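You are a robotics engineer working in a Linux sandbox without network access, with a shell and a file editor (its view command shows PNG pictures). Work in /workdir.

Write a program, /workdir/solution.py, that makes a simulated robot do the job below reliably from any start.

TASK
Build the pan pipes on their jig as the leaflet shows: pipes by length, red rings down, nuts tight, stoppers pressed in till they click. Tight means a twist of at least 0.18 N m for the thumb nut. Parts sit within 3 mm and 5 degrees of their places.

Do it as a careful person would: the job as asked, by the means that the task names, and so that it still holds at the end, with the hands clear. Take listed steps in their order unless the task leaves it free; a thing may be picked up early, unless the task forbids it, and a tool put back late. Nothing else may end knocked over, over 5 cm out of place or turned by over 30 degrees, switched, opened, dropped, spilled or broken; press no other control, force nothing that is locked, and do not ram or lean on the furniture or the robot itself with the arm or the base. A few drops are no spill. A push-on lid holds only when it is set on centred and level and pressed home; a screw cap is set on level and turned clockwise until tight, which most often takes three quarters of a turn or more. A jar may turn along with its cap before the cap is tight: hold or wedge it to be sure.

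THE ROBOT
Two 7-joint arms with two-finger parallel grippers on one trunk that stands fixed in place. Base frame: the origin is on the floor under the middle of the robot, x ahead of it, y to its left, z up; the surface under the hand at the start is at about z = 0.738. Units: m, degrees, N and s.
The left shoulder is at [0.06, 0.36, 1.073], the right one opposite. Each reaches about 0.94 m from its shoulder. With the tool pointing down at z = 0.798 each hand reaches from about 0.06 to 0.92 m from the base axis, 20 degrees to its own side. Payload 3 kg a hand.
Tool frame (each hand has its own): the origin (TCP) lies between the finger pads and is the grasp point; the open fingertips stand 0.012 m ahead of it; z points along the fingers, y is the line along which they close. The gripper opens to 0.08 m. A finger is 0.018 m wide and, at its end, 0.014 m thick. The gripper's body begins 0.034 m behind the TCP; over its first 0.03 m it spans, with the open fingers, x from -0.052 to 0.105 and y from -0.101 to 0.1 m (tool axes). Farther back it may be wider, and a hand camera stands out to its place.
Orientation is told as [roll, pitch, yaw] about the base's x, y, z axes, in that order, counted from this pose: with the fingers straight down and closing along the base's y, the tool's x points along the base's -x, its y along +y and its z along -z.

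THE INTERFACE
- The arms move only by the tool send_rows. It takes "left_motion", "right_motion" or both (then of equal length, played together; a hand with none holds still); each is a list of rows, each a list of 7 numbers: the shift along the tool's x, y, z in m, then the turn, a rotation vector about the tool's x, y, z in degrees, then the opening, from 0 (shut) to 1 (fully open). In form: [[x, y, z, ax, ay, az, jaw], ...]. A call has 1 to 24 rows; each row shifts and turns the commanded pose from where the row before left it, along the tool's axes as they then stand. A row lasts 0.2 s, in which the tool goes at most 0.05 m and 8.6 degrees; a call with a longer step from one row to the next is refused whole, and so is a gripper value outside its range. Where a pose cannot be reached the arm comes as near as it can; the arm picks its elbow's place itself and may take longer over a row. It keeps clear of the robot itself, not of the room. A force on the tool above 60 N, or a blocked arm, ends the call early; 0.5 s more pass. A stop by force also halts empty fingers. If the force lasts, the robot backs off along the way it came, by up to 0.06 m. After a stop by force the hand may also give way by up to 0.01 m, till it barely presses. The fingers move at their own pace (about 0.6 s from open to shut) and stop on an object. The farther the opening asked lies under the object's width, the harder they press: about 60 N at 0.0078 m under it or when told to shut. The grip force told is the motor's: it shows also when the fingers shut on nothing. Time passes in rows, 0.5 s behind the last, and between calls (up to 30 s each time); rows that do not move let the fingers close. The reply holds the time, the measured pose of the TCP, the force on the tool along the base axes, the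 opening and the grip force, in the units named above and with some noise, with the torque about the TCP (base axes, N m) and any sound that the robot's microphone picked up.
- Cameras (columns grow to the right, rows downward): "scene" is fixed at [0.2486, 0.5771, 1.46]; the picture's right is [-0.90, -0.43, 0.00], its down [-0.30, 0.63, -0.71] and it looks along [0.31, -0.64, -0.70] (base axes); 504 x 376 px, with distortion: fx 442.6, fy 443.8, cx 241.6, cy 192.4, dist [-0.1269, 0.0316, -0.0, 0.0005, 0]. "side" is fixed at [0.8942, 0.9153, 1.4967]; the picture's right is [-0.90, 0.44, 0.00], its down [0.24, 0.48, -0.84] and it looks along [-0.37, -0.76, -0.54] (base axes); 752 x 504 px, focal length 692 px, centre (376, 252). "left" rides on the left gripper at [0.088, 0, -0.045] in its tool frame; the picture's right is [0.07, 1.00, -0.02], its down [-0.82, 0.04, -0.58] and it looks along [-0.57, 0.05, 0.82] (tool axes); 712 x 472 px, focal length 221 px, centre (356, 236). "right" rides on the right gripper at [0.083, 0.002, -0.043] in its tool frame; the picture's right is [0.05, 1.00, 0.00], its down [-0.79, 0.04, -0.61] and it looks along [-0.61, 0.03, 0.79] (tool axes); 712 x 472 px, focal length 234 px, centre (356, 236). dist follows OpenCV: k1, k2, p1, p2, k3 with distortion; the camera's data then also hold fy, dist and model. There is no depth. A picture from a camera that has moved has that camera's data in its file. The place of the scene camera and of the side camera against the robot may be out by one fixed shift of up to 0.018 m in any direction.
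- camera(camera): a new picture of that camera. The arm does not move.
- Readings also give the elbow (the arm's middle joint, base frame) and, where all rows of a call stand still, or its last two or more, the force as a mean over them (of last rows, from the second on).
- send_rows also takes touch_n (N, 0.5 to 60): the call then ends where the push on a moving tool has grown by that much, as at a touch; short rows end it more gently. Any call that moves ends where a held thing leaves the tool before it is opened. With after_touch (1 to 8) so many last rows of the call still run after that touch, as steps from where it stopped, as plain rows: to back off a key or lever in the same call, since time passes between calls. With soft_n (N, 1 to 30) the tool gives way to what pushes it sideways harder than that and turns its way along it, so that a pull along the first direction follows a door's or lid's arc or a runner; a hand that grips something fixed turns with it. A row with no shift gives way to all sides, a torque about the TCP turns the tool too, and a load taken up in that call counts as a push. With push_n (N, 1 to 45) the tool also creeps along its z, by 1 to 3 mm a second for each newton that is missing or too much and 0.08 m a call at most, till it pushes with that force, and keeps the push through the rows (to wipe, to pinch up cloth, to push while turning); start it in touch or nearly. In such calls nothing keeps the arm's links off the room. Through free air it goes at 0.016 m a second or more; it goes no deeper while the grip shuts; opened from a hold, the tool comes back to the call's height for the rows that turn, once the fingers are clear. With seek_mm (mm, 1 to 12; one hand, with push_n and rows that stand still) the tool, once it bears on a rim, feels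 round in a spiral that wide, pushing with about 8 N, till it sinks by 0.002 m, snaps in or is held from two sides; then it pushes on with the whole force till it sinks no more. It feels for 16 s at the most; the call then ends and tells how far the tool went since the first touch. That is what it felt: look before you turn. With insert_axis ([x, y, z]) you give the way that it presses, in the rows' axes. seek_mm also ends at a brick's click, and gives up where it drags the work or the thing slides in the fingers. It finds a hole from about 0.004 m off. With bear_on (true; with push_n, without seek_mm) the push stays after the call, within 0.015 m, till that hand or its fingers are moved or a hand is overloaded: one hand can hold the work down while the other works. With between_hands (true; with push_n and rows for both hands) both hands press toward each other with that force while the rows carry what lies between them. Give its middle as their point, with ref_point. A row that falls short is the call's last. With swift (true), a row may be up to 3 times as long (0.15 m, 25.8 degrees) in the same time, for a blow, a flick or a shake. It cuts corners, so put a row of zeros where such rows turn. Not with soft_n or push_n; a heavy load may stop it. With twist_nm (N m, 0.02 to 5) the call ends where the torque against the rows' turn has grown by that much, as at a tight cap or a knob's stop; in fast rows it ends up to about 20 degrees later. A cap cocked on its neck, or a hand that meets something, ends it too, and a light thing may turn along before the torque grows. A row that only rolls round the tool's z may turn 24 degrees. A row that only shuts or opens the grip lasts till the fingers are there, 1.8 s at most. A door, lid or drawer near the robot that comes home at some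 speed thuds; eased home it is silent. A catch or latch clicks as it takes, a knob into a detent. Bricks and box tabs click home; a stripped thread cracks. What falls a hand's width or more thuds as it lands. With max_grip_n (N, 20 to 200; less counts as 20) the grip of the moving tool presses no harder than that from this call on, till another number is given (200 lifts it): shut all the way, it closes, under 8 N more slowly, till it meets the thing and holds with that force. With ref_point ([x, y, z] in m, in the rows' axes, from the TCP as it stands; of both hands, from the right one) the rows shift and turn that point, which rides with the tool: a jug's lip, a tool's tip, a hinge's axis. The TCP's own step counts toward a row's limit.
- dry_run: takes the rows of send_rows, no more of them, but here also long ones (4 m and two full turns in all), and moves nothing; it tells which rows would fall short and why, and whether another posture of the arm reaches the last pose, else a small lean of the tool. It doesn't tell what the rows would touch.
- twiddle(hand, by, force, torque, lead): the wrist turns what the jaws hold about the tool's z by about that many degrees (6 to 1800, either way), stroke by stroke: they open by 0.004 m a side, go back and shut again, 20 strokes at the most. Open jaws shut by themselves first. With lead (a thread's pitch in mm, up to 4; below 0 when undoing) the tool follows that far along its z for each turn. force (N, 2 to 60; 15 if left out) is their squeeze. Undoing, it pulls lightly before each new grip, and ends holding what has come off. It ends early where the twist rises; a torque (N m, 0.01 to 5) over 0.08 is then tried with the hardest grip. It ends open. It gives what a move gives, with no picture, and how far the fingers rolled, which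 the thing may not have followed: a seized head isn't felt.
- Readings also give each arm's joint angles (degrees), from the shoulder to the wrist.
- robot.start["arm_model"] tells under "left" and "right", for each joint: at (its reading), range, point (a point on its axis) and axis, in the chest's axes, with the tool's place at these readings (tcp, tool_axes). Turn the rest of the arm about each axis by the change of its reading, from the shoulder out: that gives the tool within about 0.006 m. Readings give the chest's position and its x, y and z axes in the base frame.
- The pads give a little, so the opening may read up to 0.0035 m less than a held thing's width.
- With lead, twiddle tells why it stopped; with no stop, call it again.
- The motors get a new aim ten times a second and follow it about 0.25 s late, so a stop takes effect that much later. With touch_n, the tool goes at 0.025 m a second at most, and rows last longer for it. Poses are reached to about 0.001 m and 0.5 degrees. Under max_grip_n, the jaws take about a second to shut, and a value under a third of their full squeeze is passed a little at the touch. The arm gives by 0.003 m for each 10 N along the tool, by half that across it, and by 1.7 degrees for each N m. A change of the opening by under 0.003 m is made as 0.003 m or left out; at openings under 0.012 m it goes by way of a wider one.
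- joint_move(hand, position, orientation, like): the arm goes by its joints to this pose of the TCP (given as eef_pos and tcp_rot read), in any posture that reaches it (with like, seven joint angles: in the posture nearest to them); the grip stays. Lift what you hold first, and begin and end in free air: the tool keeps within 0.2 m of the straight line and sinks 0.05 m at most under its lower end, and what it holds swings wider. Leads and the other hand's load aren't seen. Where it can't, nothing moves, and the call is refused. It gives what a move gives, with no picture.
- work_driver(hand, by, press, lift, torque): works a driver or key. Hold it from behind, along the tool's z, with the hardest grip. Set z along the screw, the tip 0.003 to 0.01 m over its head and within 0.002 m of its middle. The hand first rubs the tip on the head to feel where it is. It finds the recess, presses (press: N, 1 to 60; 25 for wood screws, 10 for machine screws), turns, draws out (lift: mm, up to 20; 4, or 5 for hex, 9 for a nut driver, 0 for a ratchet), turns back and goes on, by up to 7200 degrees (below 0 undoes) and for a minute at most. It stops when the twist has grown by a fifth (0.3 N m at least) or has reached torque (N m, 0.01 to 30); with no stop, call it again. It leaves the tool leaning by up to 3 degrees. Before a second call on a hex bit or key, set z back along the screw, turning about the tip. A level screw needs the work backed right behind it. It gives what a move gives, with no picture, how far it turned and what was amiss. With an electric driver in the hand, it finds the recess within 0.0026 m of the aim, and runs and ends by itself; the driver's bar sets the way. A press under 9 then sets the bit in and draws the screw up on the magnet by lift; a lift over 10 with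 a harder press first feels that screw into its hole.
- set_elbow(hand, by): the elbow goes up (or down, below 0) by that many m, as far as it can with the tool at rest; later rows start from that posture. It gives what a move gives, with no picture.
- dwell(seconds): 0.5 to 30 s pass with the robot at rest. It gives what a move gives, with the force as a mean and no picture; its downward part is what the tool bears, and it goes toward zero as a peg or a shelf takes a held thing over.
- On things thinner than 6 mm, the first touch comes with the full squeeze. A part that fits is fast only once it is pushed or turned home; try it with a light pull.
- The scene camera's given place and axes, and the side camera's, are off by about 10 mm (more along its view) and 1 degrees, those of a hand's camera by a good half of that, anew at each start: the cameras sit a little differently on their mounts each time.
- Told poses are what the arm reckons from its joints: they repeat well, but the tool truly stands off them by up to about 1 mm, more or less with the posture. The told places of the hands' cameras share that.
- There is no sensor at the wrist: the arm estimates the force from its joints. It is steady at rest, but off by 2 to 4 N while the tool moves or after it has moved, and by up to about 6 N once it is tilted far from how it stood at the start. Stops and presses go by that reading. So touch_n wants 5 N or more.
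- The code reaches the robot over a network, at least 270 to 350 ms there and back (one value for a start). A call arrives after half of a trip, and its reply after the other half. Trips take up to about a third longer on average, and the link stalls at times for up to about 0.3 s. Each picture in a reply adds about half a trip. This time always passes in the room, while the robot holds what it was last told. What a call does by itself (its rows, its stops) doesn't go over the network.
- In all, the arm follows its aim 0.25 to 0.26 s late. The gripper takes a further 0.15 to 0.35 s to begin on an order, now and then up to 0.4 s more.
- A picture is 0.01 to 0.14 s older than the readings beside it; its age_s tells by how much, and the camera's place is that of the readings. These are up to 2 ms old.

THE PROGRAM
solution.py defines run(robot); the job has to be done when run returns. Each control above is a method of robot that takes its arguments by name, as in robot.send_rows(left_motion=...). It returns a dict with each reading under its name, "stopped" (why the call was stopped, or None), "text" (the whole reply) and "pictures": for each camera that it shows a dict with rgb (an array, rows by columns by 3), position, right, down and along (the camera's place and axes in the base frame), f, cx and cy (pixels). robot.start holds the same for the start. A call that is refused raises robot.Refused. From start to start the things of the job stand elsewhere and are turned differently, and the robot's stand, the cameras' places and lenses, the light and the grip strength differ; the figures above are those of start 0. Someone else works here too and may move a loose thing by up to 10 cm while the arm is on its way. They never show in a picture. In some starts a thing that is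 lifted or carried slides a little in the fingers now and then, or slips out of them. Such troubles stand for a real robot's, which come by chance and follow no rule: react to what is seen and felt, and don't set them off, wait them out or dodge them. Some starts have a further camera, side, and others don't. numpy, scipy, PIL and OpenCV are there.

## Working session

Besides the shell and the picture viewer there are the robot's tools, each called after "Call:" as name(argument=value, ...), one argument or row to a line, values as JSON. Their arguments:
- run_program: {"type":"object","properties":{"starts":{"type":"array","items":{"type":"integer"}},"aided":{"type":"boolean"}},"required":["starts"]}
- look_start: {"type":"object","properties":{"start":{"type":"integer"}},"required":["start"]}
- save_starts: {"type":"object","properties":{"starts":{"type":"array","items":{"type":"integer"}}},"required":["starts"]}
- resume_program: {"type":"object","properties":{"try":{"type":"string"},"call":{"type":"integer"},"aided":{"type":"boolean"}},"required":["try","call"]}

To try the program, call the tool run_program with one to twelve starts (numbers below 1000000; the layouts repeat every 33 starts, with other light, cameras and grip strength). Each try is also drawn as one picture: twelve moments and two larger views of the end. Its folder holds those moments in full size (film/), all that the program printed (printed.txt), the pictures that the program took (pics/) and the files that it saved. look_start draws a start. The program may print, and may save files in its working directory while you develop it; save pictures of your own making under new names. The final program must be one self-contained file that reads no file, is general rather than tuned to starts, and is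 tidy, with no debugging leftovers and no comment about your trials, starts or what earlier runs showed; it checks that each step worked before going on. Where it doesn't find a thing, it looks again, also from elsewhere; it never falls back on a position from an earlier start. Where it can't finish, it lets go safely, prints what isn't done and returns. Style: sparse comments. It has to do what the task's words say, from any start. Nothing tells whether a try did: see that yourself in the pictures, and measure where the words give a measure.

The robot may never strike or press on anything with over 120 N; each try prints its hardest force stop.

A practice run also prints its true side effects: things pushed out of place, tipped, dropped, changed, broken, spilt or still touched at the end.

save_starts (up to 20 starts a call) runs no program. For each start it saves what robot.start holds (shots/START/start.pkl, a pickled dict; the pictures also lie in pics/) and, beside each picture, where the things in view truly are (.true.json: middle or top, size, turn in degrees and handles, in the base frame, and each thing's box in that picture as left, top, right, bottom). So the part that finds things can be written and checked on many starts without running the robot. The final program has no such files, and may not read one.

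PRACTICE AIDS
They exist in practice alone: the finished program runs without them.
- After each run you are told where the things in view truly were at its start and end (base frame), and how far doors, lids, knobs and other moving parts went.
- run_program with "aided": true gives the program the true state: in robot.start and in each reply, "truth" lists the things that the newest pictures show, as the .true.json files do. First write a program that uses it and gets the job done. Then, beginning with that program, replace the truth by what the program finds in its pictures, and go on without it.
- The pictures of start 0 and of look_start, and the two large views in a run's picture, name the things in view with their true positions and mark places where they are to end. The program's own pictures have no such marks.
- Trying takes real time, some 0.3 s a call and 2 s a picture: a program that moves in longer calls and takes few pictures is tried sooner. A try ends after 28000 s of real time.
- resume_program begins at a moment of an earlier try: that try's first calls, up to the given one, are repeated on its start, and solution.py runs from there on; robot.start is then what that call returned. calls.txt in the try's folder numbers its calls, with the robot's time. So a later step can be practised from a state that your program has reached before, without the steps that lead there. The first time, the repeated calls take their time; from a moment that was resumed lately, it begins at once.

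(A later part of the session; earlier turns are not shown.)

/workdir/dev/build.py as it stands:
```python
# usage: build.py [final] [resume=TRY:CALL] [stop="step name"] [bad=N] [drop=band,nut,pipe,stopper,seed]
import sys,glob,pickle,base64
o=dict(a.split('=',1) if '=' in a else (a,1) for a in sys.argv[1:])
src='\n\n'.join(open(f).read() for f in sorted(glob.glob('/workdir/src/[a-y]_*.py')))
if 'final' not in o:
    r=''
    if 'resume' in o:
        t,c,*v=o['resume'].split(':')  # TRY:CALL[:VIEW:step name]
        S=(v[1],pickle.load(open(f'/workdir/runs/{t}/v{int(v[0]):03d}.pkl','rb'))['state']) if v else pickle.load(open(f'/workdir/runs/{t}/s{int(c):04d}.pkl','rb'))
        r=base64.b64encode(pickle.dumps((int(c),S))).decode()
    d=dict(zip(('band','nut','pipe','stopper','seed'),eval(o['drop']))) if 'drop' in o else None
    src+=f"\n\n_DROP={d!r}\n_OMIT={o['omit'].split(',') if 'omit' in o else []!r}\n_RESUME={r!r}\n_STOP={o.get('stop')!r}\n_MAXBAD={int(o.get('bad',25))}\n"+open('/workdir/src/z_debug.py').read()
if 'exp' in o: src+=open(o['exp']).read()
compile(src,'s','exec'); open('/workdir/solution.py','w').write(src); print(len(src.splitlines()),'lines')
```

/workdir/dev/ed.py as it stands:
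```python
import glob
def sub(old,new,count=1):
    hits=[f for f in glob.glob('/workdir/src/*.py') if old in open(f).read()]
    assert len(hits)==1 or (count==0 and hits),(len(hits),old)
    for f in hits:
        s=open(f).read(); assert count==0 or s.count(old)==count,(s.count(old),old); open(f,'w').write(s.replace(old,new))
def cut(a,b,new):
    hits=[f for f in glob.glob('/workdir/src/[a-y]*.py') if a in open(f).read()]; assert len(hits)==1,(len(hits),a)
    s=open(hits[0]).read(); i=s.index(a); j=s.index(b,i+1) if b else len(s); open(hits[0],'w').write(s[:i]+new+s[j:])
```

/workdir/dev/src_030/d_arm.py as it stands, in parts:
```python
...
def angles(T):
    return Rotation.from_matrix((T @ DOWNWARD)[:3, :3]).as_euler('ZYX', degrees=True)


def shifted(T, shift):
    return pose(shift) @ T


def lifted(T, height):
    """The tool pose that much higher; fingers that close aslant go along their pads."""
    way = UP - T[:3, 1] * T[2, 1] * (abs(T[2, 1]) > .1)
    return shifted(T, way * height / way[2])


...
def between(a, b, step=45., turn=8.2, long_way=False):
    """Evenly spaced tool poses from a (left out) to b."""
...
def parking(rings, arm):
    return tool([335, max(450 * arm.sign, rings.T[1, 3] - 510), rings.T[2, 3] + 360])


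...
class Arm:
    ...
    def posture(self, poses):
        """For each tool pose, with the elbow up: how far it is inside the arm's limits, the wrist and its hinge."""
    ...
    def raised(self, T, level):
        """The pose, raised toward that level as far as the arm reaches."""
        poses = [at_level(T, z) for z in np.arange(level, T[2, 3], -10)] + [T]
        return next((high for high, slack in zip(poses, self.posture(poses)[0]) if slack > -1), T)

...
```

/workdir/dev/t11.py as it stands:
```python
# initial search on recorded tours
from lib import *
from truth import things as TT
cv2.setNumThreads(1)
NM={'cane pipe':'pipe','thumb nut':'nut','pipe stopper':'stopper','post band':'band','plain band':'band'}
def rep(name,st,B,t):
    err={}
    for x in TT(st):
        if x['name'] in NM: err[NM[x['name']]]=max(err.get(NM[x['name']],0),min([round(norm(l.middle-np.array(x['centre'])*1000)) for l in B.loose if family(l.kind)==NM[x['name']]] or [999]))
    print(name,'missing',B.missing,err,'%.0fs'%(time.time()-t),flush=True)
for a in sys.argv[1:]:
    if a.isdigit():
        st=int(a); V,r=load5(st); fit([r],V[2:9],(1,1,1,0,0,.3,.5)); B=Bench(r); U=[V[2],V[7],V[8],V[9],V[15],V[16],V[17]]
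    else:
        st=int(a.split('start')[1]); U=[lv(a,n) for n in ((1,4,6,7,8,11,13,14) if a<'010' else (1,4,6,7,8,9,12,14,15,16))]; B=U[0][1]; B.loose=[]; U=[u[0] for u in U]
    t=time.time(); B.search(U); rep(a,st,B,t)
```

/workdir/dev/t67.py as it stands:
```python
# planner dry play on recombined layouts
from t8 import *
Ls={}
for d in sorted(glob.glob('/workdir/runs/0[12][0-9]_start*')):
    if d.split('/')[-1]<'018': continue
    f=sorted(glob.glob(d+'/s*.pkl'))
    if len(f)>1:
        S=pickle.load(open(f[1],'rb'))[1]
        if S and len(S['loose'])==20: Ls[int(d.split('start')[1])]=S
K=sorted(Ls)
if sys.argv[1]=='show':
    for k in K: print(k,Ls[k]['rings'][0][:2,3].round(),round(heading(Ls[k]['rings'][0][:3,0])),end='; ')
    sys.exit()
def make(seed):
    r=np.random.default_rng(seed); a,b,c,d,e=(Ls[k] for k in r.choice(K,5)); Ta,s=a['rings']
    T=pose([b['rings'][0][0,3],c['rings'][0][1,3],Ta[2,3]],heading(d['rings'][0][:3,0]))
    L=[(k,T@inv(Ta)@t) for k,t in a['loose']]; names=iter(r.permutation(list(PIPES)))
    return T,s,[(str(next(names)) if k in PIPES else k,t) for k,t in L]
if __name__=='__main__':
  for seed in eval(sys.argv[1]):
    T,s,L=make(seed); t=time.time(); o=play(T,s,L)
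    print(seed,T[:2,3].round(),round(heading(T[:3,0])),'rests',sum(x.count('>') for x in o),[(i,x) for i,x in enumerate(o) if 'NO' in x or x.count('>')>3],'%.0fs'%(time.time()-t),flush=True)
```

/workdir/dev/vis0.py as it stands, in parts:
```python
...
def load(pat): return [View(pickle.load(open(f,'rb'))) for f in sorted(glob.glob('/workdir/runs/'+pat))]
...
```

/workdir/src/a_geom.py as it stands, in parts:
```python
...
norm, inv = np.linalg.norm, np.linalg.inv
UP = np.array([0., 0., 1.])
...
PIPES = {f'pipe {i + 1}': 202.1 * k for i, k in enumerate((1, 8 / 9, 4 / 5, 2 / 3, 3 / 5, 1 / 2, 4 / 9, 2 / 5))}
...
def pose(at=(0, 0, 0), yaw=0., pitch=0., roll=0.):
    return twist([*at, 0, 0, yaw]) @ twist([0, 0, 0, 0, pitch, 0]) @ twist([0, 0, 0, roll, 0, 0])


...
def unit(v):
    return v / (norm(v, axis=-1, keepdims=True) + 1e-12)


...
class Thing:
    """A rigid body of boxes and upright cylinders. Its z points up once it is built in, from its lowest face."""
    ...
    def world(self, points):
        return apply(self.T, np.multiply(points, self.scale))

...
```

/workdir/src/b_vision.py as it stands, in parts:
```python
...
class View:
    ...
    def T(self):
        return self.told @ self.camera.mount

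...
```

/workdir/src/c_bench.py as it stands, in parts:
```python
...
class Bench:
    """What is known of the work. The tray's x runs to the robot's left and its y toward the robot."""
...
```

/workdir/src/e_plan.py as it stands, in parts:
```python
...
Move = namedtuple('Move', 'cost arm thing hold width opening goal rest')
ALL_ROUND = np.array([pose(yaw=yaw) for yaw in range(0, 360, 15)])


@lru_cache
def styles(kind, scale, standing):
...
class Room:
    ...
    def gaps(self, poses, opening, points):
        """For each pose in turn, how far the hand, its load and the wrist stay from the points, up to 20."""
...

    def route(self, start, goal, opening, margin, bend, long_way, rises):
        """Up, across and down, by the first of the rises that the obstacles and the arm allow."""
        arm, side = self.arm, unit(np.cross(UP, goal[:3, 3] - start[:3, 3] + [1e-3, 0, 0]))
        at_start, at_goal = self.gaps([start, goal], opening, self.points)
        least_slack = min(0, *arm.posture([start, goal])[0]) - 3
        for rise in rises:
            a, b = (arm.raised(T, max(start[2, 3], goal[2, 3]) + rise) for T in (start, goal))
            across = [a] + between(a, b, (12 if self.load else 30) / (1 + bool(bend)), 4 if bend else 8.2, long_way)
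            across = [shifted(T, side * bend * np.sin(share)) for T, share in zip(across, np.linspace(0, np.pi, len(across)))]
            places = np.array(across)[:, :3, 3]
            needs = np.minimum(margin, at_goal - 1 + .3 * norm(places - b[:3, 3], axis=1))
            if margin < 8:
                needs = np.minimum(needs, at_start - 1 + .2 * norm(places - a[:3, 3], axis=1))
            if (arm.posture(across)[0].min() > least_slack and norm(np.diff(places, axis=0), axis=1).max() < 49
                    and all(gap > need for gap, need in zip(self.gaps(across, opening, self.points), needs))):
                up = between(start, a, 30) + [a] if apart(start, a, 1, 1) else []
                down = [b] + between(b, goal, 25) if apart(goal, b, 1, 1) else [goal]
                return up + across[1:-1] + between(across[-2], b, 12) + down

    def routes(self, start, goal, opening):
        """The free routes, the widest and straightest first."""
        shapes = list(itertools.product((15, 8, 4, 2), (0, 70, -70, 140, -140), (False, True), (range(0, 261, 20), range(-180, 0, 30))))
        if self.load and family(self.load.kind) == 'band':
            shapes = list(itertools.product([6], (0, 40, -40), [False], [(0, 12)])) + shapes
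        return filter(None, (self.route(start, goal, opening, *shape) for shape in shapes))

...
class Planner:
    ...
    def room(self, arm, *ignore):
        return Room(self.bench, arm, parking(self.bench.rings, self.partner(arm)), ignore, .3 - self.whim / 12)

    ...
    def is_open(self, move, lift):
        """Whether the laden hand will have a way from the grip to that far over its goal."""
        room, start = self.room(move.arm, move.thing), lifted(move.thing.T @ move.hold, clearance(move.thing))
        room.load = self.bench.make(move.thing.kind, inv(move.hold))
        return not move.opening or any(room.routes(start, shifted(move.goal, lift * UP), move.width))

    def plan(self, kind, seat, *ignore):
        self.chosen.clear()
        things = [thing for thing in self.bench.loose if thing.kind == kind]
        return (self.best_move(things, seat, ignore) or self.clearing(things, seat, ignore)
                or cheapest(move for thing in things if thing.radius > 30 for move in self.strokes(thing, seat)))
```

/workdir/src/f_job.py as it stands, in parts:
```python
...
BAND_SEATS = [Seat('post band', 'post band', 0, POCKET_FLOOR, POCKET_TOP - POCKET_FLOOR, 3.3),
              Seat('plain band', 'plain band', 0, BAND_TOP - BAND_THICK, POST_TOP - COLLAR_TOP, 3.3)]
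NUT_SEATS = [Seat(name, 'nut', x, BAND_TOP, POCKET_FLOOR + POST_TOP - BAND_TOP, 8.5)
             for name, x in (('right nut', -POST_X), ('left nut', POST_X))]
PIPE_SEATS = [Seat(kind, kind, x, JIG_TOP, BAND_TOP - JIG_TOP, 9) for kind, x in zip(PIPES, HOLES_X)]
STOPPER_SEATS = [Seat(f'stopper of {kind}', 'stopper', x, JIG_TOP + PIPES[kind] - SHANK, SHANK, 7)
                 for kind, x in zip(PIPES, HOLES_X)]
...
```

```bash
cd /workdir/dev; kill -- -$(cat /tmp/bash_jobs.1000/35f2dfe4b62f/pid); cat o1.txt; cat > t97.py <<'E'
from t67 import *
def state(T,s,L,upto):
    B=Bench(Thing('rings',T,s)); B.loose=[B.make(k,t) for k,t in L]; A=[Arm(R,'right'),Arm(R,'left')]; P=Planner(B,A)
    for a in A: a.aim=parking(B.rings,a)
    seats=BAND_SEATS+NUT_SEATS+PIPE_SEATS+STOPPER_SEATS
    for st in seats[:upto]:
        th=[t for t in B.loose if t.kind==st.kind][0]; B.loose.remove(th); th.T=B.jig.T@pose(np.array([st.x,0,st.z])*s); B.built.append(th)
    st=seats[upto]; return B,P,st,B.jig.T@pose(np.array([st.x,0,st.z])*s)
def fromrun(run):
    S=pickle.load(open(sorted(glob.glob(f'/workdir/runs/{run}/s*.pkl'))[1],'rb'))[1]; return (*S['rings'],S['loose'])
CASES=[(fromrun('032_start31'),9),(fromrun('032_start56'),5),(make(16),5)]
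if __name__=='__main__':
  for lay,i in CASES:
    B,P,st,seat=state(*lay,i); m=P.plan(st.kind,seat); room=P.room(m.arm,m.thing); room.load=B.make(m.thing.kind,inv(m.hold))
    print(m.arm.side,[(t.kind,t.world(UP*t.height).round()) for t in B.things if t.kind in PIPES and t.T[1,3]>-20])
    a,g=lifted(m.thing.T@m.hold,38),shifted(m.goal,65*UP)
    for rise in (0,40,100):
        A,G=(m.arm.raised(T,g[2,3]+rise) for T in (a,g)); Q=[A]+between(A,G,20)
        print(rise,A[:3,3].round(),angles(A).round(),G[:3,3].round(),angles(G).round(),'\n  slack',m.arm.posture(Q)[0].round(),'\n  gaps',np.round(list(room.gaps(Q,17,room.points))))
E
sed -i 's/^if sys.argv\[1\]==/if sys.argv[1:2]==[/; s/\[.show.:/["show"]:/' t67.py; grep -n show t67.py; OMP_NUM_THREADS=1 python3 t97.py
```

```text
0 [ 598. -194.] 90 rests 4 [] 49s
1 [ 610. -155.] 76 rests 6 [] 44s
2 [631. -56.] 90 rests 7 [] 65s
3 [503.  55.] 86 rests 7 [] 50s
4 [432. -90.] 82 rests 7 [] 109s
5 [591. -12.] 85 rests 8 [] 57s
6 [ 610. -194.] 85 rests 7 [] 66s
7 [598.  22.] 83 rests 7 [] 90s
11:if sys.argv[1:2]==["show"]:
right [('pipe 1', array([646.,  74., 979.])), ('pipe 2', array([649.,  51., 955.])), ('pipe 3', array([653.,  27., 937.])), ('pipe 4', array([657.,   3., 909.])), ('pipe 6', array([558., 325., 852.])), ('pipe 7', array([589., 257., 841.]))]
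0 [558. 325. 934.] [ 69. -18.   0.] [664. -44. 934.] [ 99. -18.  -0.] 
  slack [ 4.  9. 14. 19. 24. 28. 33. 37. 40. 44. 47. 50. 53. 55. 57. 59. 61. 62. 63. 63. 64.] 
  gaps [  3.   6.  13.  -2.  -2.   1.  19.  20.  20.  14.   9.  -3. -15. -15. -10.  -7.  -8.  -7.  -8.  -3.   4.]
40 [558. 325. 974.] [ 69. -18.   0.] [664. -44. 974.] [ 99. -18.  -0.] 
  slack [ 2.  8. 13. 18. 22. 27. 31. 35. 39. 42. 45. 48. 51. 53. 55. 57. 59. 60. 61. 61. 62.] 
  gaps [ 2.  6. 18. 20. 20. 20. 20. 20. 20. 20. 20. 20.  4. -4. -4. -7. -8. -7. -8. -3.  4.]
100 [ 558.  325. 1014.] [ 69. -18.   0.] [ 664.  -44. 1034.] [ 99. -18.  -0.] 
  slack [-0.  5. 10. 15. 19. 24. 28. 31. 35. 38. 41. 44. 47. 49. 51. 52. 53. 54. 55. 56. 56.] 
  gaps [ 0.  6. 18. 20. 20. 20. 20. 20. 20. 20. 20. 20. 18.  2. -4. -7. -2. -3. 14. 20. 20.]
left [('pipe 1', array([748.,  63., 964.])), ('pipe 2', array([751., 277., 921.])), ('pipe 6', array([677., 223., 842.])), ('pipe 4', array([763., 246., 875.])), ('pipe 8', array([689., 292., 821.]))]
0 [ 751.  277. 1002.] [-6.  0.  0.] [ 751.   40. 1002.] [84.  0.  0.] 
  slack [43. 42. 40. 38. 36. 34. 31. 28. 25. 22. 18.  9.  1.] 
  gaps [10. -6. -8.  8. 20. 20. 20.  8. -2. -2. -2. -4.  4.]
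40 [ 751.  277. 1042.] [-6.  0.  0.] [ 751.   40. 1042.] [84.  0.  0.] 
  slack [38. 37. 35. 33. 31. 29. 27. 24. 21. 17. 14.  9.  1.] 
  gaps [10. -2. -2.  8. 20. 20. 20. 20. 20. 17. -2. -4.  4.]
100 [ 751.  277. 1102.] [-6.  0.  0.] [ 751.   40. 1092.] [84.  0.  0.] 
  slack [28. 27. 26. 24. 23. 20. 18. 16. 13. 10.  6.  3. -1.] 
  gaps [20. 20. 20. 20. 20. 20. 20. 20. 20. 17. -2. -4.  4.]
left [('pipe 1', array([715.,  29., 978.])), ('pipe 2', array([744., 295., 933.])), ('pipe 7', array([808., 232., 840.])), ('pipe 4', array([805., 195., 886.]))]
0 [ 744.  295. 1015.] [1. 0. 0.] [ 709.    6. 1015.] [61.  0.  0.] 
  slack [46. 46. 46. 46. 45. 44. 43. 41. 39. 37. 35. 33. 30. 27. 24. 20.] 
  gaps [20. 20. 20. 20. 20. 20. 20. 20. 20. 18.  3. -3. -1. -4. -3.  4.]
40 [ 744.  295. 1055.] [1. 0. 0.] [ 709.    6. 1055.] [61.  0.  0.] 
  slack [41. 41. 41. 40. 39. 38. 37. 36. 34. 32. 30. 27. 25. 22. 19. 15.] 
  gaps [20. 20. 20. 20. 20. 20. 20. 20. 20. 20. 20. 20. 15. -4. -3.  4.]
100 [ 744.  295. 1115.] [1. 0. 0.] [ 709.    6. 1115.] [61.  0.  0.] 
  slack [30. 30. 30. 30. 29. 28. 27. 26. 24. 22. 20. 18. 15. 12.  9.  6.] 
  gaps [20. 20. 20. 20. 20. 20. 20. 20. 20. 20. 20. 20. 15. -4. -3.  4.]
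```

```bash
cd /workdir/dev; cat > e67.py <<'E'
from ed import *
cut('    def route(self, start','            places = np.array(across)','''    def route(self, start, goal, opening, margin, arc, long_way, rises):
        """Up, across and down, by the first of the rises that the obstacles and the arm allow."""
        arm, (bend, fullness), span = self.arm, arc, (goal - start)[:3, 3] * [1, 1, 0]
        side = unit(np.cross(UP, span + [1e-3, 0, 0]))
        at_start, at_goal = self.gaps([start, goal], opening, self.points)
        least_slack = min(0, *arm.posture([start, goal])[0]) - 3
        for rise in rises:
            a, b = (arm.raised(T, max(start[2, 3], goal[2, 3]) + rise) for T in (start, goal))
            across = [a] + between(a, b, (12 if self.load else 30) / (1 + bool(bend)), 4 if bend else 8.2, long_way)
            across = [shifted(T, side * bend * np.sin(t * np.pi) + span * fullness * (np.sin(t * np.pi / 2) ** 2 - t))
                      for T, t in zip(across, np.linspace(0, 1, len(across)))]
''')
sub('''        shapes = list(itertools.product((15, 8, 4, 2), (0, 70, -70, 140, -140), (False, True), (range(0, 261, 20), range(-180, 0, 30))))
''','''        shapes = list(itertools.product((15, 8, 4, 2), ARCS, (False, True), (range(0, 261, 20), range(-180, 0, 30))))
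''')
sub('itertools.product([6], (0, 40, -40), [False]','itertools.product([6], ((0, 0), (40, 0), (-40, 0)), [False]')
sub('''ALL_ROUND = np.array([pose(yaw=yaw) for yaw in range(0, 360, 15)])
''','''ALL_ROUND = np.array([pose(yaw=yaw) for yaw in range(0, 360, 15)])
# How far a route swings out, and whether it leaves and arrives at right angles.
ARCS = (0, 0), (70, 0), (-70, 0), (55, 1), (-55, 1), (140, 0), (-140, 0)
''')
E
python3 e67.py; cat > t98.py <<'E'
from t97 import *
for lay,i in CASES:
    B,P,st,seat=state(*lay,i); m=P.plan(st.kind,seat); t=time.time(); print(P.is_open(m,65),time.time()-t)
    room=P.room(m.arm,m.thing); room.load=B.make(m.thing.kind,inv(m.hold)); a,g=lifted(m.thing.T@m.hold,38),shifted(m.goal,65*UP)
    Q=next(room.routes(a,g,17),None)
    if Q: print(np.round(list(room.gaps(Q,17,room.points))),np.array(Q)[::4,:3,3].round().tolist())
E
OMP_NUM_THREADS=1 python3 t98.py
```

```text
False 8.043964862823486
True 6.614997863769531
[10. 10. 10. 12. 13. 14. 15. 16. 18. 20. 20. 20. 17. 11.  7.  4.  4.  7. 12. 19. 20. 20. 20. 20. 20. 20. 20. 19. 18. 18. 17. 16. 15. 13. 10.  7.  5.  3.  3.  3.  3.  3.
  4.  4.] [[751.0, 277.0, 978.0], [743.0, 276.0, 1002.0], [726.0, 264.0, 1002.0], [712.0, 243.0, 1002.0], [702.0, 213.0, 1002.0], [697.0, 177.0, 1002.0], [697.0, 140.0, 1002.0], [702.0, 105.0, 1002.0], [712.0, 75.0, 1002.0], [726.0, 53.0, 1002.0], [743.0, 41.0, 1002.0]]
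True 5.765381574630737
[20. 20. 20. 20. 20. 20. 20. 20. 20. 20. 20. 20. 20. 20. 20. 20. 20. 20. 20. 20. 20. 20. 20. 20. 20. 20. 20. 20. 20. 20. 20. 20. 20. 20. 20. 20. 20. 20. 20. 20. 19. 16.
 13. 10.  9.  8.  6.  6.  5.  5.  5.  4.  4.] [[744.0, 295.0, 990.0], [736.0, 294.0, 1015.0], [722.0, 287.0, 1015.0], [708.0, 270.0, 1015.0], [694.0, 245.0, 1015.0], [683.0, 215.0, 1015.0], [675.0, 180.0, 1015.0], [670.0, 143.0, 1015.0], [669.0, 106.0, 1015.0], [672.0, 73.0, 1015.0], [678.0, 45.0, 1015.0], [687.0, 23.0, 1015.0], [699.0, 10.0, 1015.0], [709.0, 6.0, 1015.0]]
```

```bash
cd /workdir; ls -d runs/*start50*; tail -5 runs/*start50*/calls.txt | cut -c1-250; cat runs/*start50*/printed.txt | tail -5
```

```text
tail: cannot open 'runs/*start50*/calls.txt' for reading: No such file or directory
cat: 'runs/*start50*/printed.txt': No such file or directory
```

```bash
cd /workdir/dev; (OMP_NUM_THREADS=1 timeout 500 python3 t11.py 018_start{0,10,17} 019_start{11,13} > o1.txt 2>&1 &); OMP_NUM_THREADS=1 timeout 500 python3 t67.py "(16,8,9,10)"; cat o1.txt | cut -c1-200; python3 build.py final; python3 -m pyflakes ../solution.py; wc ../solution.py; awk 'length>140' ../solution.py | wc -l; grep -n "pickle\|open(\|truth" ../solution.py; cp -r ../src src_033
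```

```text
16 [591. -26.] 76 rests 6 [] 66s
8 [488.  18.] 95 rests 7 [] 128s
9 [556.  12.] 90 rests 7 [] 90s
10 [432. -92.] 104 rests 5 [] 63s
018_start0 missing [] {'band': 1, 'pipe': 1, 'nut': 1, 'stopper': 1} 32s
018_start10 missing [] {'band': 2, 'pipe': 1, 'nut': 1, 'stopper': 1} 31s
018_start17 missing [] {'band': 2, 'pipe': 1, 'nut': 1, 'stopper': 1} 32s
019_start11 missing [] {'band': 3, 'pipe': 2, 'nut': 1, 'stopper': 1} 33s
019_start13 missing [] {'band': 1, 'pipe': 1, 'nut': 1, 'stopper': 1} 34s
1861 lines
 1861 12266 98902 ../solution.py
0
1372:    def is_open(self, move, lift):
1717:            if not (self.planner.is_open(move, seat.lead + 9) and self.reach(move)):
python3.13: No module named pyflakes
```

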